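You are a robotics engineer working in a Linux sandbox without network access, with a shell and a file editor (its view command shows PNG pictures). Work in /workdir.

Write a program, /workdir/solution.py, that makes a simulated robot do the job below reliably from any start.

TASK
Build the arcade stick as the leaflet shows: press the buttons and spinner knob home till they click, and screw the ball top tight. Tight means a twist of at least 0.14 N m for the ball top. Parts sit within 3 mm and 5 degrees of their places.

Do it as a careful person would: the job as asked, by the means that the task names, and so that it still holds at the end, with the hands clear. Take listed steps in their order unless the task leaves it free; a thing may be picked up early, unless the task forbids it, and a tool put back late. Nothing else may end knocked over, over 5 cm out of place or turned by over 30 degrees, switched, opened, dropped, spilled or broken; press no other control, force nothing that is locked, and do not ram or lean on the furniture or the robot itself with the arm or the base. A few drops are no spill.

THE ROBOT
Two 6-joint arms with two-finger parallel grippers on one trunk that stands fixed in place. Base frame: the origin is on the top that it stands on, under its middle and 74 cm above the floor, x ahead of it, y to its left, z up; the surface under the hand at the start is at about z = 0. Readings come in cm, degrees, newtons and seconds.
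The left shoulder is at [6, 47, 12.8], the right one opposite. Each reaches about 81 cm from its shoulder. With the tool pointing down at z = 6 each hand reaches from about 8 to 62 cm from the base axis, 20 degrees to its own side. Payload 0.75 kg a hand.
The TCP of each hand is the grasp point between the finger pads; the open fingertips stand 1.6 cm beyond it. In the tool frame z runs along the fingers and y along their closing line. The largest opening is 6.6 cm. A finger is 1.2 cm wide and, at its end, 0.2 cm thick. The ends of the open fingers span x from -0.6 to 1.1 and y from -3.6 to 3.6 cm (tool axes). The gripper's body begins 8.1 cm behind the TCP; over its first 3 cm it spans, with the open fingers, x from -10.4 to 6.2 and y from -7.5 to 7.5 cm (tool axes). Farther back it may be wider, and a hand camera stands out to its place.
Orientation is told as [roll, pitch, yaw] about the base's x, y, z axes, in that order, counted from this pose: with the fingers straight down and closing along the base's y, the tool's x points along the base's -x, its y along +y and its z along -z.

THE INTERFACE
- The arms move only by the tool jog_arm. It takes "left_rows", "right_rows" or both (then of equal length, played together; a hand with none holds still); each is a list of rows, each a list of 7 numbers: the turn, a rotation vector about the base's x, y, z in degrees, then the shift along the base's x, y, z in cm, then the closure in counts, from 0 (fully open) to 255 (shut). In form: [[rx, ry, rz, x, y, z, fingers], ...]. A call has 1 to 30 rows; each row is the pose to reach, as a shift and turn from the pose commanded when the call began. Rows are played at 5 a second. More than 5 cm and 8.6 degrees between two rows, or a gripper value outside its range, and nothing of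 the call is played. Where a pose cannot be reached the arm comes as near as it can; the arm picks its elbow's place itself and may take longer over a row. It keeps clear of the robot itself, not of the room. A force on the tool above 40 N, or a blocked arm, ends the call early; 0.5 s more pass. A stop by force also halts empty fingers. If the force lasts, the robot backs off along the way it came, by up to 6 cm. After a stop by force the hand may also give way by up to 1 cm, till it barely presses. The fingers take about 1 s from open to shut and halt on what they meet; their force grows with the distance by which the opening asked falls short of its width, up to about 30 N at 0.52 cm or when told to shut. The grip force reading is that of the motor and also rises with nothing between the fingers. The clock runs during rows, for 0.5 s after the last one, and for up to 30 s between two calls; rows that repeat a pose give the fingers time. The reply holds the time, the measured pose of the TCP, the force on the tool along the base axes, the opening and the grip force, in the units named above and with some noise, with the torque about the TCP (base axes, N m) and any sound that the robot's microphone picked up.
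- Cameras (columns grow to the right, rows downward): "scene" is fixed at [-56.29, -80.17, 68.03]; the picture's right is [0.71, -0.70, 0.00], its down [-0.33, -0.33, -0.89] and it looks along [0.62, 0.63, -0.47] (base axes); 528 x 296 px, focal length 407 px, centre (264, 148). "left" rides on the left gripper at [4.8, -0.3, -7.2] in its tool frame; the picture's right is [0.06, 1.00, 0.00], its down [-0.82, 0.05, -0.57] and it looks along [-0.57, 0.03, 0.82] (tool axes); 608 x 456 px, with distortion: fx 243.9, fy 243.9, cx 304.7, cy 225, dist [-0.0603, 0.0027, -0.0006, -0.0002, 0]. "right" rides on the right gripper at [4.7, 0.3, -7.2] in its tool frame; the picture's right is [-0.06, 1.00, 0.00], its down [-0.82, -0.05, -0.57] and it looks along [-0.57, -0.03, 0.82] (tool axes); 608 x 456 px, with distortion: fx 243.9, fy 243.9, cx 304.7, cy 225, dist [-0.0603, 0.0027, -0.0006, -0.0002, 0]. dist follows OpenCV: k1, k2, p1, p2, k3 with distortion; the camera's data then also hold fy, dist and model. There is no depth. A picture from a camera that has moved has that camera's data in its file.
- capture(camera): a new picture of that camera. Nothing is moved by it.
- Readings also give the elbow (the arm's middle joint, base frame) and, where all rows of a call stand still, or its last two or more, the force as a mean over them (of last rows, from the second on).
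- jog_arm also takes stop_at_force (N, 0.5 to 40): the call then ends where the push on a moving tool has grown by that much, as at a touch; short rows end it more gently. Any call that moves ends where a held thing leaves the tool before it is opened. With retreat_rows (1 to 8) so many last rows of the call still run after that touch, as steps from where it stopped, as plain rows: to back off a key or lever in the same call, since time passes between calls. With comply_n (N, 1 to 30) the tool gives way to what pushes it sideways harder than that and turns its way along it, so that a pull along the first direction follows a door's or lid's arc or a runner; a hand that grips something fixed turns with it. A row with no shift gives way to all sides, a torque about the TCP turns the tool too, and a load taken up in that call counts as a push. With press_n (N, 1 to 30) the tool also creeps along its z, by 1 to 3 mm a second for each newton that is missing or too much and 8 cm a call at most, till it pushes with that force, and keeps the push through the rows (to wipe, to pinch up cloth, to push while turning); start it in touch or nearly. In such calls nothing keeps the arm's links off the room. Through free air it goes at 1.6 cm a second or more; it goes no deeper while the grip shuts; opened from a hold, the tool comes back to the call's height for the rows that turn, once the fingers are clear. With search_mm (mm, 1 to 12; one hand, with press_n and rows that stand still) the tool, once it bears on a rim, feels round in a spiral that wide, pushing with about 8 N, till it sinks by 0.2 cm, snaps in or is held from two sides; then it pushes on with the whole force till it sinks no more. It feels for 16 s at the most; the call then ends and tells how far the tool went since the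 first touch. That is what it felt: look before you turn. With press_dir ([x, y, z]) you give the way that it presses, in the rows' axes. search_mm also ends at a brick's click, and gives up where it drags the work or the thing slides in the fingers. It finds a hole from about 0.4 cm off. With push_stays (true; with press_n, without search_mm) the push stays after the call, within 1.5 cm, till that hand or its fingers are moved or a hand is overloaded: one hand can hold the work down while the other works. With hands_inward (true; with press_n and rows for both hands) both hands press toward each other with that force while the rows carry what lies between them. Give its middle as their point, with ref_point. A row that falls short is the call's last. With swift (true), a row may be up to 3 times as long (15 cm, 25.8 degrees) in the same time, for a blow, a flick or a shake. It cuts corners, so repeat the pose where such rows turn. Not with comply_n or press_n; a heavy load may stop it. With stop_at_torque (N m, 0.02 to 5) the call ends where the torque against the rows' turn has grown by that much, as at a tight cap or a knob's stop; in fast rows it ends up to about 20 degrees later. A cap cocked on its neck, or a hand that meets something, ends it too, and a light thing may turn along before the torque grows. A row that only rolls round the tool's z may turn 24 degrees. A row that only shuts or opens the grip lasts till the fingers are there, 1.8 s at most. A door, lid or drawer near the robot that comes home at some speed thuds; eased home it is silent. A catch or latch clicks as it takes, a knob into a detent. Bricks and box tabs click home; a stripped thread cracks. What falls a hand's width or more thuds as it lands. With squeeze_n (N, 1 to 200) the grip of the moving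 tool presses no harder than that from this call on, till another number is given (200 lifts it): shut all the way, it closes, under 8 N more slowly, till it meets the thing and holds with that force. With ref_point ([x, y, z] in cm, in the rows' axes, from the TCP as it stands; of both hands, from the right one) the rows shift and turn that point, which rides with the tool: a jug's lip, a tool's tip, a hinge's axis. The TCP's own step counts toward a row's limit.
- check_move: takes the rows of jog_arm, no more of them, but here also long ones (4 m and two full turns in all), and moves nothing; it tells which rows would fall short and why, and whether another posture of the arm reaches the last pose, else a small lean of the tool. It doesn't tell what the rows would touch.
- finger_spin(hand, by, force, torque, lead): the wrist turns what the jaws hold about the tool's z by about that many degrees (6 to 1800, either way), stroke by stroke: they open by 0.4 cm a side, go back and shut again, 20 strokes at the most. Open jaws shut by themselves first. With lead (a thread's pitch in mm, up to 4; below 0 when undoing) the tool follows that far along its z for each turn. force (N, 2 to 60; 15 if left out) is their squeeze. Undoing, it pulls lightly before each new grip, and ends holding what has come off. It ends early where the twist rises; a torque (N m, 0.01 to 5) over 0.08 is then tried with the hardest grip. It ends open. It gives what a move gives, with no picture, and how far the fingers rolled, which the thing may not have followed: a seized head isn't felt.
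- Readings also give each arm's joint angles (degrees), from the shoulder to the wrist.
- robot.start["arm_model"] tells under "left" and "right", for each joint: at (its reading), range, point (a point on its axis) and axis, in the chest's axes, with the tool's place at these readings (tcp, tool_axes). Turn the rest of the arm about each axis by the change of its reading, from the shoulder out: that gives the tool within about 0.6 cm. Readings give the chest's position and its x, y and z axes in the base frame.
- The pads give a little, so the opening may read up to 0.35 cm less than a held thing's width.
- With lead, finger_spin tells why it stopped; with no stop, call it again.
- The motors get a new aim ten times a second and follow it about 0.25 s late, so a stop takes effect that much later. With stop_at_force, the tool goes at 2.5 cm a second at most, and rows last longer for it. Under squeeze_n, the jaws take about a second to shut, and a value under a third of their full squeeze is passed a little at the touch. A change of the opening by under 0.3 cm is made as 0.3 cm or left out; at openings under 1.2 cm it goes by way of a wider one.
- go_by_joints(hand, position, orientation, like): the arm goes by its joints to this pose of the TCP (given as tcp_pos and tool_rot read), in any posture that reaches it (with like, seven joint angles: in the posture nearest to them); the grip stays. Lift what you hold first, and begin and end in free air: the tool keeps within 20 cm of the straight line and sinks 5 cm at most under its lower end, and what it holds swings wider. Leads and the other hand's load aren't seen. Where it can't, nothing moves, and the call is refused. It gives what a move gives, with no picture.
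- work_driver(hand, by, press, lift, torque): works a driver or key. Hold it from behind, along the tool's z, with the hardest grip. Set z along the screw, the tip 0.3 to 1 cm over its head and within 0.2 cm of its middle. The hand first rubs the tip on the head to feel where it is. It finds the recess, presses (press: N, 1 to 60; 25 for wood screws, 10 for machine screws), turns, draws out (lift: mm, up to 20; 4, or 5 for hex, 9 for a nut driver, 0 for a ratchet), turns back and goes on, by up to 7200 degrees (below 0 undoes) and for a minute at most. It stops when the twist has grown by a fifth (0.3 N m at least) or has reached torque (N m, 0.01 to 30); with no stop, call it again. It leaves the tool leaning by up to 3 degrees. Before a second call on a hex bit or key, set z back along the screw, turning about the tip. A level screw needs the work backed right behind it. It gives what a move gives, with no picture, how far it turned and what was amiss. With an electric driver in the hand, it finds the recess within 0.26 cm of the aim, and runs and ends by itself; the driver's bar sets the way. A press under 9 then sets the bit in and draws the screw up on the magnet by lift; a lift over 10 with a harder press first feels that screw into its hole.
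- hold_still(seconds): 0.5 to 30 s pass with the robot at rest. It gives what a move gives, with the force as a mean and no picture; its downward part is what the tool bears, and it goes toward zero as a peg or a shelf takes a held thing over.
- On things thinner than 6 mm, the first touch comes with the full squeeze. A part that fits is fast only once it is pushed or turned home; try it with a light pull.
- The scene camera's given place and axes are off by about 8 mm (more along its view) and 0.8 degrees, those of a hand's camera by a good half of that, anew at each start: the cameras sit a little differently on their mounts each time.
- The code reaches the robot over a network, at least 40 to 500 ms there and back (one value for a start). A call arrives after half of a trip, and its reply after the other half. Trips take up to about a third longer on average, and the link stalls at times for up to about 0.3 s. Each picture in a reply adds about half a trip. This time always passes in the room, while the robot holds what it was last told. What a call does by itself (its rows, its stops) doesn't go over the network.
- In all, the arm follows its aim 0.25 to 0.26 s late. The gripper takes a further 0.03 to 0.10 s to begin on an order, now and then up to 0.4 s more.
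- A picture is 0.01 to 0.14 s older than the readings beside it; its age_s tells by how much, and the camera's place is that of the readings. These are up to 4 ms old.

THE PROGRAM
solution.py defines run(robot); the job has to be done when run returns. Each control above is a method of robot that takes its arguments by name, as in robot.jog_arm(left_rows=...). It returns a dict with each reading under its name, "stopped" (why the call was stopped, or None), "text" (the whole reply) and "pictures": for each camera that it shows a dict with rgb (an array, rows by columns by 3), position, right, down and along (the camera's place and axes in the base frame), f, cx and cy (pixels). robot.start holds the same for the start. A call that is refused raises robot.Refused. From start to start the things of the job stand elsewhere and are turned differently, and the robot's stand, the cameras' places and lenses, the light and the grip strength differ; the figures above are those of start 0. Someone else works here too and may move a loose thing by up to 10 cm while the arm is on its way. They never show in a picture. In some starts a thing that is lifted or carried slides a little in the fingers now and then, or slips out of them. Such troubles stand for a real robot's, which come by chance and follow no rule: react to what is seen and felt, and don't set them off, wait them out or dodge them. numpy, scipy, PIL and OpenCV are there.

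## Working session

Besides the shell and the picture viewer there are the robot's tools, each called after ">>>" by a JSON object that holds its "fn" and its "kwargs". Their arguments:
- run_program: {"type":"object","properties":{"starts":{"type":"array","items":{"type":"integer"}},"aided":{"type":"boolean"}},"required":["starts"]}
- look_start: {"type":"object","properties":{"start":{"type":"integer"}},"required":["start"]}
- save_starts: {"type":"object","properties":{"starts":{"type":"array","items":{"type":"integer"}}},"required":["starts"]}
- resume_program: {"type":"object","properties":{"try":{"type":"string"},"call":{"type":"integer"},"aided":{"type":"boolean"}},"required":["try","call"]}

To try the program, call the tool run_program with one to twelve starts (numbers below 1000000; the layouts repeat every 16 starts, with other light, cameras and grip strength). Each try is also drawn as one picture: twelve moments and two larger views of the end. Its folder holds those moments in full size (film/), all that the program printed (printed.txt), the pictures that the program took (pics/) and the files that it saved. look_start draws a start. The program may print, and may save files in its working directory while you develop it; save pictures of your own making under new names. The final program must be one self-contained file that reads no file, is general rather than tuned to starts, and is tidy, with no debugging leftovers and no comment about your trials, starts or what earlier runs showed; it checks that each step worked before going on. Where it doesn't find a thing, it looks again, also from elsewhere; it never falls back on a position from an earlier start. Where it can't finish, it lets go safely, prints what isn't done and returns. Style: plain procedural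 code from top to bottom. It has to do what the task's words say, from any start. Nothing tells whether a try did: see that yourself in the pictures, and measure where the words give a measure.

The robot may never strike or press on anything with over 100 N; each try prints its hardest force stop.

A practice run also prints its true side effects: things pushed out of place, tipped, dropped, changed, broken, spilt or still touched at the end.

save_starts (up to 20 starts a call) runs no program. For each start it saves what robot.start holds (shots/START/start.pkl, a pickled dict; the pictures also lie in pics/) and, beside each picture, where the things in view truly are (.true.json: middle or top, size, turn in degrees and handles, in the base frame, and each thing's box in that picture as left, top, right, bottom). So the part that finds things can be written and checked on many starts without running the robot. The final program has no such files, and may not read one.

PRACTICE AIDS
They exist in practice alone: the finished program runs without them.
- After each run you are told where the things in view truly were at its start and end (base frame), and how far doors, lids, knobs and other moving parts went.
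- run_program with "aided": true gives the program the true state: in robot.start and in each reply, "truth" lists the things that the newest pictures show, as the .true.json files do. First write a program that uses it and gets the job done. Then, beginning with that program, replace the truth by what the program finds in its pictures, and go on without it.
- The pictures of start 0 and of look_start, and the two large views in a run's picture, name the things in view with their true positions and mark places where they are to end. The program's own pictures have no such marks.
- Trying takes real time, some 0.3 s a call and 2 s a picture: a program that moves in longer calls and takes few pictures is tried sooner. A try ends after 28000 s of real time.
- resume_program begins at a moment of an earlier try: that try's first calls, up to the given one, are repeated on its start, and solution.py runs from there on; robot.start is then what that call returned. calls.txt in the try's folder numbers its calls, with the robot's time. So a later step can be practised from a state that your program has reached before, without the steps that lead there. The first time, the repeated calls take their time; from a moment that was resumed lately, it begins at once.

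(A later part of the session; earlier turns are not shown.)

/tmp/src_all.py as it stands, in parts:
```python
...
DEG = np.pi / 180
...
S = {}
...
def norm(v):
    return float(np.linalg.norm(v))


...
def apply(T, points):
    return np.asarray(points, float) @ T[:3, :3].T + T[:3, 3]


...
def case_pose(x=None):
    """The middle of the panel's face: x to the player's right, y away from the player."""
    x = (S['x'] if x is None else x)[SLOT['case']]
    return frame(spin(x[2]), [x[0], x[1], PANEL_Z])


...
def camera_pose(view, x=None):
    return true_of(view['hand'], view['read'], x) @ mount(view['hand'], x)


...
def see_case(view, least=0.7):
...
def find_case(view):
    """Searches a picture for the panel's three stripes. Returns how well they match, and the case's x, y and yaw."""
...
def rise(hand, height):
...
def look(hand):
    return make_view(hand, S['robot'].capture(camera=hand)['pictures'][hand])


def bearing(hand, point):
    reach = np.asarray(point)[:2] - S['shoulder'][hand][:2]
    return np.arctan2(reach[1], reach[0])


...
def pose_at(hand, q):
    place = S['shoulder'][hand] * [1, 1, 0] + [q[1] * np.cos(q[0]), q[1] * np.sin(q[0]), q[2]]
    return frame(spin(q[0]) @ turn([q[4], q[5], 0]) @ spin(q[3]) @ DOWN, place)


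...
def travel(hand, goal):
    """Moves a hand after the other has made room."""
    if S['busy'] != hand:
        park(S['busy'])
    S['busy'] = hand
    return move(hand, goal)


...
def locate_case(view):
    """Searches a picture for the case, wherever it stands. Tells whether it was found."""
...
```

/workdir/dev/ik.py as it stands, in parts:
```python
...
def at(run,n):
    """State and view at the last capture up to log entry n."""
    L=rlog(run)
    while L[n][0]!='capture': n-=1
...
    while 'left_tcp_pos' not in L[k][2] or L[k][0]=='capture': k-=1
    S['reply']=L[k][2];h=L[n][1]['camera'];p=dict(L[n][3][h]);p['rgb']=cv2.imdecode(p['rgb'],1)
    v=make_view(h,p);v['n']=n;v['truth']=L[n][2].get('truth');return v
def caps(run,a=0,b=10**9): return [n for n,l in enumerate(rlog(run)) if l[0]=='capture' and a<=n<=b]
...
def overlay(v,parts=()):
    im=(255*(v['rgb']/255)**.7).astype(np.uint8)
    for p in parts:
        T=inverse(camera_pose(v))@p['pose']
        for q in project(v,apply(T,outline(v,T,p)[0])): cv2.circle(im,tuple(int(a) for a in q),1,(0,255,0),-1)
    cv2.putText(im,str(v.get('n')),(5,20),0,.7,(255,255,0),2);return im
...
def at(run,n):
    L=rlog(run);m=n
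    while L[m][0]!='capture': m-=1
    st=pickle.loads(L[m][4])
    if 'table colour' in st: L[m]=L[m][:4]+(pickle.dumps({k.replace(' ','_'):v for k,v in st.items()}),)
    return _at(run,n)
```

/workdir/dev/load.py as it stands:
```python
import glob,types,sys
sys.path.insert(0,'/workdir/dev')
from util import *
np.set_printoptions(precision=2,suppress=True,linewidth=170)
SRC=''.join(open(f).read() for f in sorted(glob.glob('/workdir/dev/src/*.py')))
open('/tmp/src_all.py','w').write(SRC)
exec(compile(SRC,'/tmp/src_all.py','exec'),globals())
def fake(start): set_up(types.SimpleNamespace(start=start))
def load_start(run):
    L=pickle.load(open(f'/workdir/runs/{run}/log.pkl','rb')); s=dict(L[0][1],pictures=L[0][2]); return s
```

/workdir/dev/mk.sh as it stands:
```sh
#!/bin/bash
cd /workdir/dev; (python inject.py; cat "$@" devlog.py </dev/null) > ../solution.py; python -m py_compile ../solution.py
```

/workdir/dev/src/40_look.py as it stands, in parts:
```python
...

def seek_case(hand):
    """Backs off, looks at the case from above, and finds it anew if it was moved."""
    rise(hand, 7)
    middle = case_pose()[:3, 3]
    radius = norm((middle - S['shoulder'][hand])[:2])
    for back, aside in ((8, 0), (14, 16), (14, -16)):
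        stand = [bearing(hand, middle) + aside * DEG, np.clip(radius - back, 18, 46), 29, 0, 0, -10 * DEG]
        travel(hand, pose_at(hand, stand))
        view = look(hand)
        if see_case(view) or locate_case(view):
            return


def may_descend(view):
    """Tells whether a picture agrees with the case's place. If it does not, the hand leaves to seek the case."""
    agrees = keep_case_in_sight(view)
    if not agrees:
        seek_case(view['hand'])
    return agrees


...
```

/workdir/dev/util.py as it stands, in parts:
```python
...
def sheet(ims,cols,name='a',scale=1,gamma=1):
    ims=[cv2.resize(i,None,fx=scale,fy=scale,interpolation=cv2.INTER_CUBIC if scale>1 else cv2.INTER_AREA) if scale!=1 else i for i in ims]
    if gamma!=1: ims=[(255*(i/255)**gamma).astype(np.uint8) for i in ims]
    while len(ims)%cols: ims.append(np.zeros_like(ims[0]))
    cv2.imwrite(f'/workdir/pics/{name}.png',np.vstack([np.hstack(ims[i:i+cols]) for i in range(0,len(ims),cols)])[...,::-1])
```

```bash
cd /workdir/dev; cat src/20_vision.py; cat ik.py; cat mvcase.py; cat sm; cat sy
```

```text
# ---------------------------------------------------------------- pictures

# A view is a picture's dict with its hand, the tool's pose as read, and a mask of what is free to be looked at.

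def project(view, points):
    """Pixels of points given in the camera's frame."""
    z = np.maximum(points[..., 2], 0.5)
    x, y = points[..., 0] / z, points[..., 1] / z
    k1, k2, p1, p2, k3 = view['dist']
    r2 = np.minimum(x * x + y * y, 5.0)
    gain = 1 + r2 * (k1 + r2 * (k2 + r2 * k3))
    return np.stack([view['f'] * (x * gain + 2 * p1 * x * y + p2 * (r2 + 2 * x * x)) + view['cx'],
                     view['fy'] * (y * gain + p1 * (r2 + 2 * y * y) + 2 * p2 * x * y) + view['cy']], -1)


def sight(view, pixels):
    """Directions of pixels in the camera's frame."""
    pixels = np.asarray(pixels, float)
    ray = np.concatenate([(pixels - [view['cx'], view['cy']]) / view['f'], np.ones_like(pixels[..., :1])], -1)
    for _ in range(12):
        ray[..., :2] += (pixels - project(view, ray)) / view['f']
    return unit(ray)


def camera_pose(view, x=None):
    return true_of(view['hand'], view['read'], x) @ mount(view['hand'], x)


def pixels_of(view, points):
    return project(view, apply(inverse(camera_pose(view)), points))


def on_level(view, pixels, z):
    """Where the sight lines of pixels meet the height z."""
    camera = camera_pose(view)
    ray = sight(view, pixels) @ camera[:3, :3].T
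    return camera[:3, 3] + ray * ((z - camera[2, 3]) / np.minimum(ray[..., 2], -1e-3))[..., None]


def sample(image, pixels, border=cv2.BORDER_REPLICATE):
    """The image's values at an array of pixels of any shape."""
    flat = pixels.reshape(-1, 2).astype(np.float32)
    grid = np.zeros((len(flat) // 1000 + 1, 1000, 2), np.float32)
    grid.reshape(-1, 2)[:len(flat)] = flat
    values = cv2.remap(image, grid, None, cv2.INTER_LINEAR, borderMode=border)
    return values.reshape(-1, *image.shape[2:])[:len(flat)].reshape(pixels.shape[:-1] + image.shape[2:])


def is_set(mask, pixels):
    return sample(mask, pixels, cv2.BORDER_CONSTANT) > 127


def paint(mask, pixels, value):
    hull = cv2.convexHull(np.clip(np.round(pixels), -3000, 3000).astype(np.int32).reshape(-1, 2))
    cv2.fillConvexPoly(mask, hull, value)


def shrunk(mask, pixels):
    return cv2.erode(mask, cv2.getStructuringElement(cv2.MORPH_ELLIPSE, (2 * pixels + 1,) * 2))


def finger_free(view):
    """The part of the picture that the fingers leave free."""
    mask = np.full(view['image'].shape[:2], 255, np.uint8)
    to_camera = inverse(mount(view['hand']))
    for side in (-1, 1):
        corners = (np.array(FINGER_SHADOW) + [0, view['opening'] / 2, 0]) * [1, side, 1]
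        border = np.linspace(np.roll(corners, 1, 0), corners, 6, axis=1)
        pixels = project(view, apply(to_camera, border.reshape(-1, 3)))
        cv2.fillPoly(mask, [np.round(pixels).astype(np.int32)], 0)
    mask[-25:] = 0
    return mask


def make_view(hand, picture):
    view = dict(picture, hand=hand, opening=S['reply'][hand + '_opening'], time=S['reply']['time_s'])
    view['read'] = picture_pose(picture) @ inverse(S['mount'][hand])
    view['image'] = cv2.GaussianBlur(picture['rgb'].astype(np.float32), (0, 0), 0.7)
    view['free'] = finger_free(view)
    forget_local_error(hand, view['read'])
    return view


# ---------------------------------------------------------------- fitting a model's edges to a picture

def find_edges(view, pixels, normals, tints, reach, either):
    """Along each normal, the offset and the strength of the clearest step of colour.

    tints holds the direction in which the colour should step; where `either` is set, its sign is free.
    """
    steps = np.arange(-reach - 1.5, reach + 1.51, 0.5)
    along = normals[:, ::-1] * [1, -1]
    probes = pixels[:, None] + steps[:, None] * normals[:, None]
    profile = sum(sample(view['image'], probes + k * along[:, None]) for k in (-1.5, -0.5, 0.5, 1.5)) / 4
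    level = np.einsum('nsc,nc->ns', profile, tints)
    jump, steps = level[:, 4:] - level[:, :-4], steps[2:-2]
    jump = np.where(either[:, None], np.abs(jump), jump)
    peaks = (jump[:, 1:-1] >= jump[:, :-2]) & (jump[:, 1:-1] > jump[:, 2:])
    k = np.argmax(peaks * jump[:, 1:-1] * np.exp(-0.5 * (steps[1:-1] / reach) ** 2), 1) + 1
    rows = np.arange(len(k))
    a, b, c = jump[rows, k - 1], jump[rows, k], jump[rows, k + 1]
    return steps[k] + 0.25 * np.clip((a - c) / np.minimum(a - 2 * b + c, -1e-6), -2, 2), b * peaks[rows, k - 1]


def outward_tint(colour):
    """The direction in which the picture's colour steps at the edge of a part."""
    rgb = np.array(COLOURS[colour], float)
    return -unit(rgb - rgb.mean() * (colour in HUES))


def pixel_slopes(view, T, points, normals):
    """How far each point moves along its normal in the picture, for small changes of the pose T."""
    base = project(view, apply(T, points))
    moved = [project(view, apply(T @ offset(1e-4 * d), points)) for d in np.eye(6)]
    return np.stack([np.sum((m - base) * normals, 1) / 1e-4 for m in moved], 1)


def fit_edges(view, T, spread, edges_at, reaches, guess=None):
    """Refines the pose T of a model in the camera's frame; `spread` is T's covariance.

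    edges_at(T) gives the visible edges: points, normals in the picture, tints and free signs.
    Returns the pose, its covariance, how many edge points were looked for and how many of them agree.
    """
    start, prior = T, np.linalg.inv(spread)
    T = T if guess is None else guess
    for reach in reaches:
        points, normals, tints, either = edges_at(T)
        if len(points) < 8:
            return start, spread, 0, 0
        pixels = project(view, apply(T, points))
        shift, strength = find_edges(view, pixels, normals, tints, reach, either)
        found = pixels + shift[:, None] * normals
        trust = np.clip((strength - 1.5) / 8, 0, 1) ** 2
        scale = max(reach / 5, 0.45)
        J = pixel_slopes(view, T, points, normals)
        for _ in range(6):
            miss = np.sum((project(view, apply(T, points)) - found) * normals, 1)
            weight = trust / (1 + (miss / scale) ** 2) ** 1.5 / (2 * scale) ** 2
            information = J.T @ (J * weight[:, None]) + prior
            pull = J.T @ (weight * miss) + prior @ offset_of(inverse(start) @ T)
            T = T @ offset(-np.linalg.solve(information, pull))
    near = np.abs(miss) < np.maximum(0.9, 0.045 * view['f'] / apply(T, points)[:, 2])
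    return T, np.linalg.inv(information), len(points), int(np.sum(near & (strength > 2.5)))


def picture_normals(view, T, points, outward, along):
    """Unit normals in the picture of edges that run `along` and have their outside towards `outward`."""
    pixels = project(view, apply(T, points))
    tangent = unit(project(view, apply(T, points + 0.02 * along)) - pixels)
    normals = tangent[:, ::-1] * [1, -1]
    side = np.sum(normals * (project(view, apply(T, points + 0.02 * outward)) - pixels), 1)
    return pixels, normals * np.where(side < 0, -1, 1)[:, None]


def reaches_for(view, T, spread, points, normals):
    """Ever narrower search ranges, beginning as wide as the pose's doubt asks."""
    J = pixel_slopes(view, T, points, normals)
    doubt = np.sqrt(np.percentile(np.einsum('ni,ij,nj->n', J, spread, J), 80))
    return [r for r in (30, 22, 15, 10) if r < 3.5 * doubt] + [6, 4, 3]


# ---------------------------------------------------------------- the fingers in the picture

def finger_edges(view, T):
    points, along, outward = [], [], []
    for side in (-1, 1):
        for a, b, out, count in FINGER_EDGES:
            a, b = ((np.array(p) + [0, view['opening'] / 2, 0]) * [1, side, 1] for p in (a, b))
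            points += list(np.linspace(a, b, count))
            along += [unit(b - a)] * count
            outward += [np.array(out) * [1, side, 1]] * count
    _, normals = picture_normals(view, T, np.array(points), np.array(outward), np.array(along))
    return np.array(points), normals, np.tile(unit([1, 1, 1]), (len(points), 1)), np.zeros(len(points), bool)


def see_fingers(view):
    """Learns where the camera sits on the hand from the fingers' outline."""
    def predict(x):
        return inverse(mount(view['hand'], x))
    T, spread = predict(S['x']), pose_spread(predict)
    reaches = reaches_for(view, T, spread, *finger_edges(view, T)[:2])
    seen, after, asked, agree = fit_edges(view, T, spread, lambda T: finger_edges(view, T), reaches)
    if agree < 0.85 * asked:
        return False
    learn(predict, seen, spread, after)
    view['free'] = finger_free(view)
    return True


# ---------------------------------------------------------------- the case in the picture

def panel_marks():
    """Edges on the panel's face: point, outward direction, colour step, and how squarely it must face the eye."""
    marks = []

    def edge(a, b, outward, tint, count, far_side=False):
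        marks.extend([*p, 0, *outward, 0, *unit(tint), -np.inf, 0 if far_side else np.inf]
                     for p in np.linspace(a, b, count))

    for place, (u, v) in HOLES.items():
        rims = [(1.16 if place[0] == 'back' else 1.47, 0, unit([0.8, 0.9, 1.3]), -0.15, np.inf)]
        if place in S['fitted']:
            part = S['fitted'][place]
            radius, tint = SHAPES[part['kind']][1][0][0], outward_tint(part['colour'])
            rims = [(radius - 0.01, 0.21, tint, -0.7, 0.3), (radius - 0.03, 0.05, tint, 0.3, part['colour'] in HUES)]
        for radius, z, tint, least, most in rims:
            marks.extend([u + p[0], v + p[1], z, *unit(p), *tint, least, most] for p in ring(radius, 0, 20))
    for v, end, colour in STRIPES:
        for side in (-1, 1):
            edge((-13.5, v + 0.343 * side), (end - 0.5, v + 0.343 * side), (0, side), -np.array(colour), 20)
        edge((end, v - 0.15), (end, v + 0.15), (1, 0), -np.array(colour), 4)
        if v > -8:
            edge((-14.51, v - 0.15), (-14.51, v + 0.15), (-1, 0), -np.array(colour), 4)
    for side in (-1, 1):
        edge((-14, 9.99 * side), (14, 9.99 * side), (0, side), (1, 1, 1), 26, far_side=True)
        edge((15.06 * side, -9), (15.06 * side, 9), (side, 0), (1, 0, -0.8), 14)
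        edge((16.19 * side, -9), (16.19 * side, 9), (side, 0), (0.3, 1, 1.3), 18, far_side=True)
    for a, b, outward, count in LETTER_EDGES:
        edge(a, b, outward, (-1, -1, -1), count)
    return np.array(marks)


def case_edges(view, T, marks, free):
    points, outward = marks[:, :3], marks[:, 3:6]
    pixels, normals = picture_normals(view, T, points, outward, np.cross(UP, outward))
    eye = inverse(T)[:3, 3]
    facing = np.sum((eye - points) * outward, 1) / eye[2]
    ok = (apply(T, points)[:, 2] > 3) & is_set(free, pixels) & (facing > marks[:, 9]) & (facing < marks[:, 10])
    return points[ok], normals[ok], marks[ok, 6:9], np.zeros(ok.sum(), bool)


def see_case(view, least=0.7):
    """Learns the case's place and the arm's errors from its edges. Tells whether they agree; None if few show."""
    def predict(x):
        return inverse(camera_pose(view, x)) @ case_pose(x)
    marks, free = panel_marks(), shrunk(view['free'], 5)
    free[:4] = free[:, :4] = free[:, -4:] = 0
    for place, part in S['fitted'].items():
        piece = SHAPES[part['kind']][-1]
        home = seat_pose(place, SEATS[part['kind']]['home'])
        blank_out(view, free, apply(home, np.vstack([ring(radius, z, 16) for radius, z in piece])))
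    T, spread = predict(S['x']), pose_spread(predict)
    points, normals = case_edges(view, T, marks, free)[:2]
    if len(points) < 25:
        return None
    reaches = reaches_for(view, T, spread, points, normals)
    seen, after, asked, agree = fit_edges(view, T, spread, lambda T: case_edges(view, T, marks, free), reaches)
    if asked < 18 or agree < least * asked:
        return False
    learn(predict, seen, spread, after)
    return True


def catch_case(view):
    """Sees the case with a hand whose errors are still unknown, from several guesses of those of its wrist."""
    wrist, before = np.arange(51)[SLOT[view['hand']]][3:5], S['x']
    for guess in sorted(itertools.product(np.array([0, -4, 4, -8, 8]) * DEG, repeat=2), key=norm):
        S['x'] = before.copy()
        S['x'][wrist] += guess
        if see_case(view, 0.85):
            return True
    S['x'] = before
    return False


def find_case(view):
    """Searches a picture for the panel's three stripes. Returns how well they match, and the case's x, y and yaw."""
    scale = 3.0
    grid = np.stack(np.meshgrid(np.arange(-5, 65, 1 / scale), np.arange(-45, 45, 1 / scale), indexing='ij'), -1)
    pixels = pixels_of(view, np.concatenate([grid, np.full_like(grid[..., :1], PANEL_Z)], -1))
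    top = sample(view['image'], pixels)
    tint = (top - top.mean(-1, keepdims=True)) / (top.mean(-1, keepdims=True) + 15)
    tint *= is_set(view['free'], pixels)[..., None]
    layers = [np.clip(tint @ unit(colour - np.mean(colour)), 0, 0.4).astype(np.float32) for _, _, colour in STRIPES]
    cells = np.stack(np.meshgrid(*[np.arange(-11, 11.01, 1 / scale)] * 2, indexing='ij'), -1)
    middle = np.array([-6.0, -7.8])
    best = (0, None)
    for yaw in np.arange(0, 360, 3) * DEG:
        u, v = (cells @ spin(yaw)[:2, :2] + middle).transpose(2, 0, 1)
        match = 1
        for layer, (at, end, _) in zip(layers, STRIPES):
            pattern = ((abs(v - at) < 0.45) & (u > -14.5) & (u < end)).astype(np.float32)
            match = match * np.maximum(cv2.matchTemplate(layer, pattern / pattern.sum(), cv2.TM_CCORR), 0) / 0.4
        i, j = np.unravel_index(match.argmax(), match.shape)
        if match[i, j] ** (1 / 3) > best[0]:
            best = (match[i, j] ** (1 / 3), np.r_[grid[i, j] + 11 - spin(yaw)[:2, :2] @ middle, yaw])
    return best


from load import *
def getlog(run): 
    L=pickle.load(open(f'/workdir/runs/{run}/log.pkl','rb'))
    for l in L:
        for p in l[3].values(): p['rgb']=cv2.imdecode(p['rgb'],1)
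    return L
def start_of(L): return dict(L[0][2],pictures=L[0][3])
def joints(hand,T):
    axes,pts=joint_axes(hand,T);sh,el,wr=pts[0],pts[2],pts[3];side=axes[1];out=np.cross(side,UP)
    def ang(a,b,ax): return np.arctan2(np.cross(a,b)@ax,a@b)
    return np.array([np.arctan2(out[1],out[0]),ang(UP,el-sh,side),ang(el-sh,wr-el,side),ang(side,axes[4],axes[3]),ang(axes[3],T[:3,2],axes[4]),ang(axes[4],T[:3,1],T[:3,2])])
def views(run):
    L=getlog(run);fake(start_of(L));V={}
    for n,(name,kw,r,p,st) in enumerate(L):
        if name=='capture':
            S['x'],S['P']=st['x'].copy(),st['P'].copy();h=kw['camera'];v=make_view(h,p[h]);v['x'],v['P']=st['x'].copy(),st['P'].copy();v['truth']=r.get('truth');v['reply']=S['reply'];V[n]=v
        elif name!='start' and 'time_s' in r and 'left_tcp_pos' in r: S['reply']=r
    return V
def use(v): S['x'],S['P']=v['x'].copy(),v['P'].copy();S['reply']=v['reply']
def draw(v,T,kind,size=360,w=None,extra=None):
    pts,_=outline(v,T,dict(kind=kind));px=project(v,apply(T,pts));c=(px.max(0)+px.min(0))/2;k=(w or 1.3)*np.ptp(px,axis=0).max()/2;s=size/2/k
    M=np.array([[s,0,size/2-s*c[0]],[0,s,size/2-s*c[1]]]);im=cv2.warpAffine(v['rgb'],M,(size,size),flags=cv2.INTER_CUBIC);im=(255*(im/255)**.65).astype(np.uint8)
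    for q in px: cv2.circle(im,tuple(int(a*16) for a in M@[*q,1]),16,(0,255,0),-1,cv2.LINE_AA,4)
    if extra is not None:
        for q in extra: cv2.circle(im,tuple(int(a*16) for a in M@[*q,1]),16,(255,0,255),-1,cv2.LINE_AA,4)
    return im
survey_=survey
def survey(run,verbose=False):
    L=getlog(run);fake(start_of(L));V=[];tr={}
    for n,(name,kw,r,p,st) in enumerate(L):
        for t in r.get('truth') or []: tr[(t['name'],*t['centre'])]=t
        if name=='capture' and kw['camera']!='scene':
            v=make_view(kw['camera'],p[kw['camera']]);V.append(v);v['n']=n
            if len(V)%8==1: v['fingers']=see_fingers(v)
        elif 'left_tcp_pos' in r: S['reply']=r
    best=max((find_case(v)+(i,) for i,v in enumerate(V) if i%8 in(4,5)),key=lambda a:a[0])
    S['x'][48:]=best[1];doubt_case(3,.1);order=[best[2]]+[i for i in range(len(V)) if i!=best[2]]
    ok={}
    for i in order+order:
        if not ok.get(i): forget_local_error(V[i]['hand'],V[i]['read']);ok[i]=see_case(V[i])
    for h in HANDS: S['x'][SLOT[h]][18:]=0
    if verbose: print(run,round(best[0],2),''.join('x' if ok[i] else '.' for i in range(len(V))),[v['fingers'] for v in V if 'fingers' in v],S['x'][48:]*[1,1,1/DEG],[(t['centre'],t['yaw']) for t in tr.values() if 'case' in t['name'] or 'leaf' in t['name']])
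    return V,list(tr.values())
_L={}
def rlog(run):
    if run not in _L: _L.clear();_L[run]=pickle.load(open(f'/workdir/runs/{run}/log.pkl','rb'))
    return _L[run]
def at(run,n):
    """State and view at the last capture up to log entry n."""
    L=rlog(run)
    while L[n][0]!='capture': n-=1
    S.clear();S.update({'ball_axis':UP},upset=set(),doubts=0,failed=[]);S.update(pickle.loads(L[n][4]));k=n
    while 'left_tcp_pos' not in L[k][2] or L[k][0]=='capture': k-=1
    S['reply']=L[k][2];h=L[n][1]['camera'];p=dict(L[n][3][h]);p['rgb']=cv2.imdecode(p['rgb'],1)
    v=make_view(h,p);v['n']=n;v['truth']=L[n][2].get('truth');return v
def caps(run,a=0,b=10**9): return [n for n,l in enumerate(rlog(run)) if l[0]=='capture' and a<=n<=b]
def brief(p): return p and '%s %s %s L%g up%.2f m%.2f s%.0f' % (p['colour'], p['kind'], np.round(middle_of(p), 1), p['level'], p['pose'][2, 2], p['match'], p['scale'])
def overlay(v,parts=()):
    im=(255*(v['rgb']/255)**.7).astype(np.uint8)
    for p in parts:
        T=inverse(camera_pose(v))@p['pose']
        for q in project(v,apply(T,outline(v,T,p)[0])): cv2.circle(im,tuple(int(a) for a in q),1,(0,255,0),-1)
    cv2.putText(im,str(v.get('n')),(5,20),0,.7,(255,255,0),2);return im
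def pics(run,ns,cols=4,scale=.6): sheet([overlay(at(run,n)) for n in ns],cols,scale=scale)
def resurvey(run,first=0):
    ns=caps(run,first)[:2*len(SURVEY)];V=[at(run,n) for n in ns];at(run,ns[-1])
    import ik;ik.tour=lambda r:V;ik.survey_.__globals__['tour']=lambda r:V
    return V,survey_(0)
def dump(run,a,b):
    L=rlog(run)
    for n in range(a,b):
        name,kw,r=L[n][:3]
        h='left' if 'left_rows' in kw else 'right'
        if name=='jog_arm': print(n,len(kw[h+'_rows']),np.array(kw[h+'_rows'][-1]).round(1),r[h+'_tcp_pos'],r[h+'_tool_rot'],r[h+'_contact_force'],r[h+'_opening'],(r['stopped'] or '')[:30])
_at=at
def at(run,n):
    L=rlog(run);m=n
    while L[m][0]!='capture': m-=1
    st=pickle.loads(L[m][4])
    if 'table colour' in st: L[m]=L[m][:4]+(pickle.dumps({k.replace(' ','_'):v for k,v in st.items()}),)
    return _at(run,n)
# dev: the believed place of the case is falsified now and then, as if it had been moved
_rng = np.random.default_rng(5); _done = set()
def _falsify(tag):
    a = _rng.uniform(0, 6.28); d = _rng.uniform(2, 9)
    S['x'][48:] += [d * np.cos(a), d * np.sin(a), _rng.uniform(-10, 10) * DEG]
    say(len(LOG) - 1, 'MOVED', tag, round(d, 1), round(a / DEG))
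_plan, _inst = plan_carry, install
def plan_carry(part, place):
    if len(S['fitted']) in (0, 3, 8, 12) and len(S['fitted']) not in _done:
        _done.add(len(S['fitted'])); _falsify('plan')
    return _plan(part, place)
def install(hand, place, R):
    if len(S['fitted']) in (5, 10, 14) and len(S['fitted']) not in _done:
        _done.add(len(S['fitted'])); _falsify('install')
    return _inst(hand, place, R)
#!/bin/bash
# sm prefix : one line per run, then the unusual lines
for d in /workdir/runs/$1*; do r=$(basename $d)
echo "## $r ok=$(grep -c '===== OK' $d/say.txt) surveys=$(grep -c ' survey ' $d/say.txt) pickfail=$(grep -c 'pick_up FAIL' $d/say.txt) enterfail=$(grep -c 'enter FAIL' $d/say.txt) turns=$(grep -c plan_turn $d/say.txt)"
/workdir/dev/sy $r 0 99999 ${2:-130} | grep -E 'FAIL|left the tool|leant|Error|thud|look_near|force on|blocked|plan_turn|None inf|refus|short|crack' | grep -v 'keep_case_in_sight ok' | head -${3:-14}
done
#!/bin/bash
# sy run from to : compact log
grep -v '^    [a-z]' /workdir/runs/$1/say.txt | sed 's,stops so far: [0-9]*. the hardest at [0-9]* N,,' | grep -v '{} *$' | awk -v a=${2:-0} -v b=${3:-99999} '{n=$1+0; if(n>=a&&n<=b||n==0)print}' | sed 's/  */ /g; s/the [a-z]* tool went since the first touch/went/; s/stopped in row [0-9]* ([a-z]* hand)/stop/; s/jog_arm //; s/ [0-9]*s / /' | tr -d "'" | cut -c1-${4:-150}
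```

```bash
cd /workdir/dev; cat src/24_room.py; ls ../runs | tail -8; ls ../runs/034_start135 | head; ls ../runs/034_start135/pics | head -70 | tr '\n' ' '
```

```text
# ---------------------------------------------------------------- the leaflet and the peg board

def grid_of(xs, ys, z):
    return np.stack(np.broadcast_arrays(xs[:, None], ys[None], float(z)), -1)


def box_points(low, high, count=5):
    return np.stack(np.meshgrid(*np.linspace(low, high, count).T), -1).reshape(-1, 3)


def blank_out(view, mask, points):
    """Clears from a mask what a convex body covers in the picture."""
    points = apply(inverse(camera_pose(view)), points)
    ahead = points[:, 2] > 0.4 * np.hypot(points[:, 0], points[:, 1])
    if ahead.sum() > 2:
        paint(mask, project(view, points[ahead]), 0)


def find_leaflet(views):
    """Matches the leaflet's print on all the leaning planes ahead. Returns the match and the middle of its foot."""
    pattern = np.full((300, 420), 1.0, np.float32)
    for shade, corners in LEAFLET_PRINT:
        cv2.fillConvexPoly(pattern, np.int32(np.reshape(corners, (-1, 2)) * 10 + [210, 0]), shade)
    pattern = cv2.resize(pattern, (42, 30), interpolation=cv2.INTER_AREA)
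    up, across = np.meshgrid(np.arange(30) + 0.5, np.arange(-60, 60) + 0.5, indexing='ij')
    face = np.stack([up * np.cos(LEAFLET_LEAN), -across, up * np.sin(LEAFLET_LEAN)], -1)
    shades = [cv2.GaussianBlur(view['image'].mean(-1), (0, 0), 2) for view in views]
    cameras = [inverse(camera_pose(view)) for view in views]
    best = (0, None)
    for yaw in np.arange(-30, 31, 2.5) * DEG:
        for distance in np.arange(32, 72, 0.7):
            T = frame(spin(yaw), spin(yaw) @ [distance, 0, 0])
            pixels = [project(view, apply(camera @ T, face)) for view, camera in zip(views, cameras)]
            seen = np.array([is_set(view['free'], p) for view, p in zip(views, pixels)])
            strip = np.sum(seen * [sample(shade, p) for shade, p in zip(shades, pixels)], 0) / (seen.sum(0) + 1e-3)
            strip[~seen.any(0)] = strip.mean()
            match = cv2.matchTemplate(strip.astype(np.float32), pattern, cv2.TM_CCOEFF_NORMED)[0]
            if match.max() > best[0]:
                best = (match.max(), T @ frame(None, [0, 39 - match.argmax(), 0]))
    return best


def table_mask(view):
    """The part of the picture in which the table top may be seen."""
    mask = view['free'].copy()
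    blank_out(view, mask, apply(case_pose(), box_points([-16.6, -10.4, -PANEL_Z], [16.6, 10.4, 0.2], 9)))
    if S['leaflet'] is not None:
        corners = box_points([-0.7, -22, 0], [20, 22, 27], 9)
        corners[:, 2] = np.minimum(corners[:, 2], (corners[:, 0] + 0.7) * np.tan(LEAFLET_LEAN))
        blank_out(view, mask, apply(S['leaflet'], corners))
    for x, y, radius, height in posts():
        blank_out(view, mask, np.vstack([ring(radius, z, 16) for z in (0, height)]) + [x, y, 0])
    return mask


def posts():
    """The robot's own feet as upright cylinders: x, y, radius and height."""
    return [(0, 0, 5.3, 9)] + [(*S['shoulder'][hand][:2], 9.5, 5) for hand in HANDS]


def balanced(view):
    """The picture's colours in units of the table's colour."""
    if 'balanced' not in view:
        pixels = pixels_of(view, grid_of(np.arange(-5, 62.0), np.arange(-60, 60.0), 0))
        values = sample(view['image'], pixels[is_set(table_mask(view), pixels)])
        values = values[(values.min(1) > 0.6 * values.max(1)) & (values.min(1) > 40)]
        if len(values) > 150:
            S['table_colour'][view['hand']] = np.median(values, 0)
        view['balanced'] = (view['image'] / S['table_colour'][view['hand']]).astype(np.float32)
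    return view['balanced']


def find_board(views, washer):
    """The pose of the wooden board, whose middle peg holds the washer."""
    poses = [frame(spin(yaw), washer[:3, 3] * [1, 1, 0]) for yaw in np.arange(0, 180, 4) * DEG]
    points = np.array([apply(T, box_points([-9, -2, 1], [9, 2, 1], 8)) for T in poses])
    wood = 0
    for view in views:
        pixels = pixels_of(view, points)
        red, green, blue = np.moveaxis(sample(balanced(dict(view)), pixels), -1, 0)
        wood += np.sum(is_set(view['free'], pixels) & (blue < 0.72 * red) & (green > 0.65 * red), 1)
    return poses[np.argmax(wood)]


031_start103
031_start109
031_start111
032_start109
033_start109
034_start129
034_start135
034_start138
calls.txt
film
film.png
log.pkl
pics
printed.txt
say.txt
solution.py
000_left.json 000_left.png 000_right.json 000_right.png 000_scene.json 000_scene.png 006_left.json 006_left.png 009_left.json 009_left.png 011_left.json 011_left.png 014_left.json 014_left.png 016_left.json 016_left.png 019_left.json 019_left.png 022_left.json 022_left.png 024_left.json 024_left.png 027_left.json 027_left.png 029_left.json 029_left.png 033_right.json 033_right.png 036_right.json 036_right.png 038_right.json 038_right.png 041_right.json 041_right.png 043_right.json 043_right.png 046_right.json 046_right.png 049_right.json 049_right.png 051_right.json 051_right.png 054_right.json 054_right.png 057_right.json 057_right.png 061_left.json 061_left.png 066_left.json 066_left.png 069_left.json 069_left.png 071_left.json 071_left.png 074_left.json 074_left.png 079_left.json 079_left.png 081_left.json 081_left.png 084_left.json 084_left.png 086_left.json 086_left.png 091_left.json 091_left.png 093_left.json 093_left.png 096_left.json 096_left.png 
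```

```bash
cd /workdir/dev; export OMP_NUM_THREADS=1; ./sy 034_start135 44 80 170 | head -50; grep -n "def place_case" -A12 src/10_geometry.py; grep -n "def doubt_case" -A12 src/10_geometry.py; python - <<'E'
from ik import *
print(caps('034_start135',40,90)); print(caps('034_start138',170,220))
E
```

```text
44 survey True [ 27.11 9.57 269.92] [48.27 -0.21] [39.98 38.57] 
44 choose (large, red, (far, 0)) red large [ 9.5 13.2 1.2] L0 up1.00 m0.87 s7 v1.0
44 MOVED plan 7.7 290
44 plan_carry (left, tilt, 0, 0, side, 0.0, roll, 4, 1, None) 0.0
47 keep_case_in_sight FAIL (62, 16)
55 seek_case [ 29.68 2.36 270.23]
55 pick_up FAIL 4.79 None (large, [9.9, 13.5, 1.2], 0)
55 choose (large, red, (far, 0)) red large [ 9.5 13.2 1.2] L0 up1.00 m0.87 s7 v1.0
55 plan_carry (left, tilt, 0, 0, side, 0.0, roll, -26, 1, None) 0.1
57 keep_case_in_sight FAIL (59, 26)
65 seek_case [ 29.68 2.36 270.23]
65 pick_up FAIL 4.79 None (large, [9.9, 13.5, 1.2], 0)
65 choose (large, red, (far, 0)) red large [ 9.5 13.2 1.2] L0 up1.00 m0.87 s7 v1.0
65 plan_carry (left, tilt, 0, 0, side, 0.0, roll, 34, 1, None) 0.1
67 keep_case_in_sight FAIL (249, 38)
75 seek_case [ 29.68 2.36 270.23]
75 pick_up FAIL 4.79 None (large, [9.9, 13.5, 1.2], 0)
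75 choose (large, red, (far, 0)) red large [ 9.5 13.2 1.2] L0 up1.00 m0.87 s7 v1.0
75 plan_carry (left, tilt, 0, 0, side, 0.0, roll, -55, 1, None) 0.3
221:def place_case(where):
222-    S['x'][SLOT['case']] = where
223-    S['P'][SLOT['case']] = S['P'][:, SLOT['case']] = 0
224-    doubt_case(3, 0.1)
225-
226-
216:def doubt_case(shift, angle):
217-    where = np.arange(51)[SLOT['case']]
218-    S['P'][where, where] += np.square([shift, shift, angle])
219-
220-
221-def place_case(where):
222-    S['x'][SLOT['case']] = where
223-    S['P'][SLOT['case']] = S['P'][:, SLOT['case']] = 0
224-    doubt_case(3, 0.1)
225-
226-
[40, 42, 44, 47, 51, 53, 55, 57, 61, 63, 65, 67, 71, 73, 75, 77, 79, 81, 83, 85, 87, 89]
[176, 179, 181, 183, 186, 190, 192, 194, 197, 201, 203, 205, 208, 212, 214, 216, 219]
```

```bash
cd /workdir/dev; export OMP_NUM_THREADS=1; cat > t63.py <<'E'
from ik import *
ims=[]
for run,ns in (('034_start135',(51,53,55)),('034_start138',(190,192,194))):
    for n in ns:
        v=at(run,n); m,w=find_case(v); x0=S['x'][48:].copy()
        ok=locate_case(v)
        print(run,n,v['hand'],round(m,2),np.round(w*[1,1,1/DEG],1),np.round(x0*[1,1,1/DEG],1),ok, np.round(camera_pose(v)[:3,3],1))
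        ims.append(overlay(v))
sheet(ims,3,scale=.7)
E
python t63.py
```

```text
034_start135 51 left 0.25 [ 8.4 -6.5 72. ] [ 29.7   2.4 270.2] False [22.8 14.3 35.2]
034_start135 53 left 0.49 [ 27.1   2.3 270. ] [ 29.7   2.4 270.2] False [27.6 24.5 34.7]
034_start135 55 left 0.68 [ 27.1   4.7 270. ] [ 29.7   2.4 270.2] False [12.  16.9 34.7]
034_start138 190 left 0.42 [ 23.4   0.6 108. ] [ 22.6   3.4 105.7] False [17.9 16.3 36.2]
034_start138 192 left 0.27 [21.6 24.9 18. ] [ 22.6   3.4 105.7] False [21.5 25.5 36. ]
034_start138 194 left 0.55 [ 21.4   7.  108. ] [ 22.6   3.4 105.7] False [ 7.9 20.7 35.6]
```

View /workdir/pics/a.png

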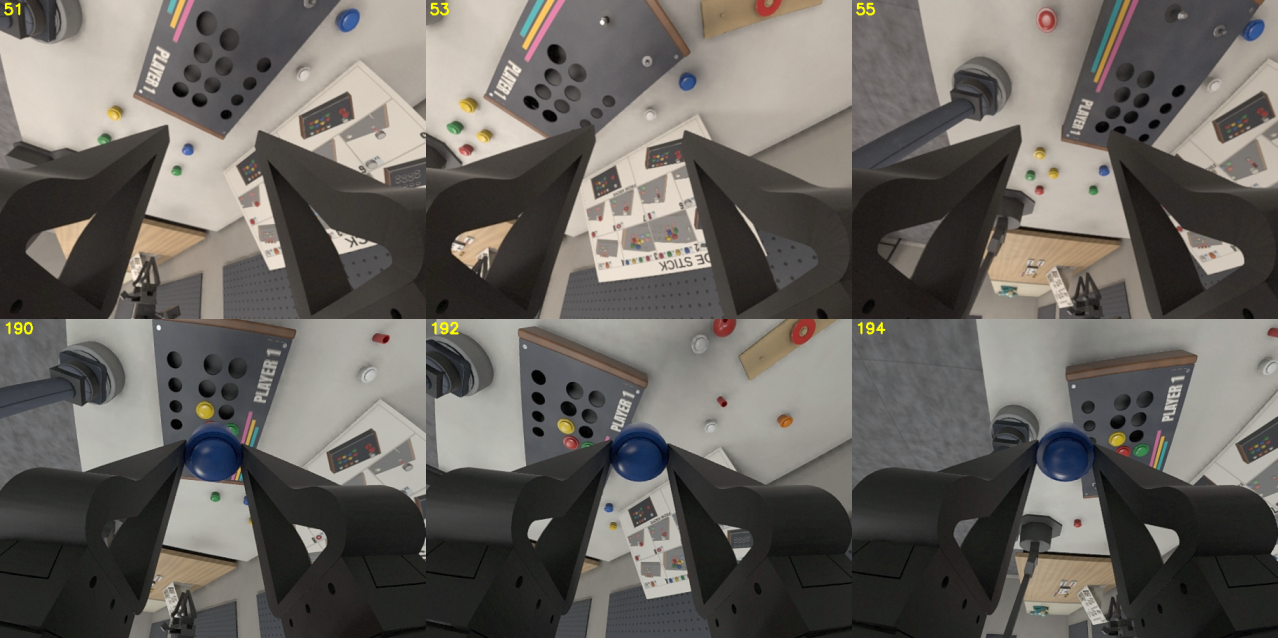

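```bash
cd /workdir/dev; export OMP_NUM_THREADS=1; python - <<'E'
p='src/40_look.py'; s=open(p).read()
a=s.index("def seek_case"); b=s.index("def may_descend")
s=s[:a]+'''def seek_case(hand):
    """Backs off, looks at the case from above its stripes, and finds it anew if it was moved."""
    rise(hand, 7)
    stripes = apply(case_pose(), [-5, -6, 0])
    radius = np.clip(norm((stripes - S['shoulder'][hand])[:2]), 24, 44)
    for back, roll in ((0, 0), (0, 65), (0, -65), (8, 0)):
        travel(hand, pose_at(hand, [bearing(hand, stripes), max(radius - back, 18), 29, roll * DEG, 0, 0]))
        view = look(hand)
        if see_case(view) or locate_case(view):
            return


'''+s[b:]
open(p,'w').write(s)
E
./mk.sh mvcase.py
```

```text
(no output)
```

>>> {"fn": "run_program", "kwargs": {"starts": [135,138], "aided": true}}

```text
start 135: the program ran to its end; ended at 1508 s after 760 calls; force stops 0; side effects: none; picture: runs/035_start135/film.png
truly, at the start (base frame, cm): arcade stick case middle [27.5, 9.7, 4.6], turned -90.0 degrees; shaft sleeve middle [34.3, 51.0, 1.3], turned 131.0 degrees; dust washer middle [40.4, 38.7, 2.1], turned -114.0 degrees; large arcade button middle [9.9, 13.5, 1.2], turned 107.0 degrees; large arcade button middle [12.4, -25.9, 1.2], turned -170.0 degrees; large arcade button middle [13.7, -15.5, 1.2], turned 101.0 degrees; large arcade button middle [33.3, -17.3, 1.2], turned -38.0 degrees; large arcade button middle [42.8, 22.8, 1.2], turned 73.0 degrees; large arcade button middle [19.0, -22.7, 1.2], turned 20.0 degrees; large arcade button middle [34.1, -27.8, 1.2], turned -130.0 degrees; large arcade button middle [16.3, -33.0, 1.2], turned 54.0 degrees; small arcade button middle [23.8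, 43.2, 1.2], turned -71.0 degrees; small arcade button middle [27.5, 36.4, 1.2], turned 128.0 degrees; small arcade button middle [30.5, 47.4, 1.2], turned 178.0 degrees; small arcade button middle [43.4, 12.9, 1.2], turned 7.0 degrees; ball top middle [18.3, 54.3, 1.6], turned 125.0 degrees
truly, at the end (base frame, cm): arcade stick case middle [27.5, 9.7, 4.6], turned -90.0 degrees; dust washer middle [26.3, 19.6, 5.7], turned -131.0 degrees; large arcade button middle [27.7, 10.5, 5.2], turned 144.0 degrees; large arcade button middle [23.8, 10.6, 5.2], turned 166.0 degrees; large arcade button middle [29.1, 6.9, 5.2], turned 102.0 degrees; large arcade button middle [29.0, 3.2, 5.2], turned -16.0 degrees; large arcade button middle [25.2, 7.0, 5.2], turned 61.0 degrees; large arcade button middle [25.1, 3.3, 5.2], turned 12.0 degrees; large arcade button middle [28.4, -0.5, 5.2], turned -110.0 degrees; large arcade button middle [24.5, -0.4, 5.2], turned 46.0 degrees; small arcade button middle [34.4, -0.5, 5.2], turned -127.0 degrees; small arcade button middle [34.5, 6.9, 5.2], turned 89.0 degrees; small arcade button middle [34.4, 3.2, 5.2], turned 107.0 degrees; small arcade button middle [34.5, 10.5, 5.2], turned -2.0 degrees; spinner knob middle [34.1, 20.1, 6.8], turned -56.0 degrees; ball top middle [26.3, 19.6, 9.9], turned 110.0 degrees

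start 138: the program ran to its end; ended at 2192 s after 1163 calls; force stops 0; side effects: none; picture: runs/035_start138/film.png
truly, at the start (base frame, cm): arcade stick case middle [23.7, 1.2, 4.6], turned 108.0 degrees; shaft sleeve middle [43.2, 26.0, 1.3], turned -133.0 degrees; dust washer middle [42.6, 41.7, 2.1], turned -97.0 degrees; large arcade button middle [21.8, -38.7, 1.2], turned -68.0 degrees; large arcade button middle [27.9, -24.2, 1.2], turned 1.0 degrees; large arcade button middle [54.7, -30.9, 1.2], turned 38.0 degrees; large arcade button middle [46.2, -20.8, 1.2], turned 68.0 degrees; large arcade button middle [45.0, 11.3, 1.2], turned 168.0 degrees; large arcade button middle [43.3, -5.8, 1.2], turned 159.0 degrees; large arcade button middle [35.6, -23.9, 1.2], turned -158.0 degrees; large arcade button middle [17.2, -22.9, 1.2], turned -71.0 degrees; small arcade button middle [31.8, 28.9, 1.2], turned 70.0 degrees; small arcade button middle [18.0, 30.1, 1.2], turned 69.0 degrees; small arcade button middle [57.8, 33.3, 1.2], turned -3.0 degrees; small arcade button middle [46.0, 21.1, 1.2], turned 156.0 degrees; spinner knob middle [26.7, 51.0, 0.9], turned 132.0 degrees
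truly, at the end (base frame, cm): arcade stick case middle [23.6, 1.1, 4.6], turned 107.0 degrees; shaft sleeve middle [27.7, -7.9, 6.9], turned -172.0 degrees; dust washer middle [27.6, -7.9, 5.7], turned -180.0 degrees; large arcade button middle [23.4, 11.7, 5.2], turned -27.0 degrees; large arcade button middle [27.4, 1.5, 5.2], turned -11.0 degrees; large arcade button middle [23.9, 8.0, 5.2], turned 77.0 degrees; large arcade button middle [20.2, 6.9, 5.2], turned 135.0 degrees; large arcade button middle [25.0, 4.5, 5.2], turned -171.0 degrees; large arcade button middle [21.3, 3.3, 5.2], turned -143.0 degrees; large arcade button middle [19.6, 10.6, 5.2], turned -112.0 degrees; large arcade button middle [23.7, 0.3, 5.2], turned -73.0 degrees; small arcade button middle [17.2, -1.7, 5.2], turned 90.0 degrees; small arcade button middle [16.1, 1.7, 5.2], turned 38.0 degrees; small arcade button middle [15.0, 5.3, 5.2], turned 118.0 degrees; small arcade button middle [13.9, 8.8, 5.2], turned 88.0 degrees; spinner knob middle [20.4, -10.7, 6.8], turned 126.0 degrees
```

```bash
cd /workdir/dev; for r in 035_start135 035_start138; do echo "## $r"; ./sy $r 0 99999 130 | grep -E 'MOVED|seek_case|FAIL|survey|force on|left the tool' | head -50; done
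```

```text
## 035_start135
44 survey True [ 27.11 9.56 269.91] [48.27 -0.21] [40.01 38.57] 
44 MOVED plan 7.7 290
47 keep_case_in_sight FAIL (62, 16)
53 seek_case [ 27.08 9.54 269.9 ]
53 pick_up FAIL 4.79 None (large, [9.9, 13.5, 1.2], 0)
145 enter FAIL [0.09 0.57 1.44]
156 enter FAIL [0. 0.41 0.95]
183 MOVED plan 2.4 103
196 keep_case_in_sight FAIL (163, 51)
201 seek_case [ 27.09 9.48 269.88]
201 enter FAIL 0
276 MOVED install 2.3 147
278 keep_case_in_sight FAIL (186, 13)
281 seek_case [ 27.15 9.54 269.89]
281 enter FAIL 0
381 MOVED plan 6.6 360
423 survey True [ 27.08 9.54 269.85] [48.27 -0.21] [40.01 38.57] 
504 MOVED install 8.8 157
506 keep_case_in_sight FAIL (140, 6)
510 seek_case [ 27.08 9.54 269.83]
510 enter FAIL 0
576 MOVED plan 4.7 304
578 keep_case_in_sight FAIL (75, 10)
583 seek_case [ 27.07 9.5 269.83]
583 pick_up FAIL 4.83 None (spinn, [19.6, 30.1, 0.9], 0)
 592 {} stop: the held thing left the tool; the commanded pose is now the measured one
593 pick_up FAIL 0.0 grey knob [19.2 30. 0.8] L0 up1.00 m1.07 s17 v1.0 (spinn, [19.2, 30.7, 0.9], 0)
663 MOVED install 2.4 243
665 keep_case_in_sight FAIL (198, 70)
669 seek_case [ 27.11 9.53 269.82]
669 enter FAIL 0
## 035_start138
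44 survey True [ 23.25 1.08 107.9 ] [51.59 -1.25] [41.94 41.64] 
44 MOVED plan 7.7 290
46 keep_case_in_sight FAIL (127, 23)
49 seek_case [ 23.26 1.01 107.88]
49 pick_up FAIL 4.8 None (large, [17.2, -22.9, 1.2], 0)
157 MOVED plan 2.4 103
170 keep_case_in_sight FAIL (167, 68)
175 seek_case [ 23.22 1.07 107.92]
175 enter FAIL 0
251 MOVED install 2.3 147
253 keep_case_in_sight FAIL (133, 21)
268 seek_case [ 23.26 1.06 107.92]
268 enter FAIL 0
358 pick_up FAIL 4.84 None (ball , [32.5, 33.1, 1.7], 151)
416 MOVED plan 6.6 360
418 keep_case_in_sight FAIL (159, 19)
421 seek_case [ 23.22 1.12 107.91]
421 pick_up FAIL 4.25 None (small, [31.8, 28.9, 1.2], 0)
504 MOVED install 8.8 157
504 enter FAIL 0
505 enter FAIL 0
506 enter FAIL 0
507 enter FAIL 0
530 keep_case_in_sight FAIL (234, 16)
538 seek_case [ 23.28 1.12 107.98]
538 enter FAIL 0
607 MOVED plan 4.7 304
642 keep_case_in_sight FAIL (149, 27)
648 seek_case [ 23.28 1.12 107.96]
648 enter FAIL 0
708 MOVED install 2.4 243
719 enter FAIL 0
720 enter FAIL 0
721 enter FAIL 0
730 enter FAIL 0
745 keep_case_in_sight FAIL (78, 14)
749 seek_case [ 23.21 1.09 107.91]
751 keep_case_in_sight FAIL (63, 25)
755 seek_case [ 23.21 1.1 107.92]
757 keep_case_in_sight FAIL (111, 39)
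761 seek_case [ 23.22 1.11 107.93]
763 keep_case_in_sight FAIL (50, 16)
767 seek_case [ 23.22 1.1 107.94]
819 survey True [ 23.25 1.1 107.96] [51.59 -1.25] [41.94 41.64] 
843 enter FAIL [2.58 0.43 1.05]
854 enter FAIL [2.59 0.45 0.66]
869 enter FAIL [2.57 0.49 0.14]
884 enter FAIL [2.49 0.48 0.95]
 886 {} stop: the held thing left the tool; the commanded pose is now the measured one
886 travel FAIL left [39.97 10.01 5.35] [40.02 9.72 14.93]
```

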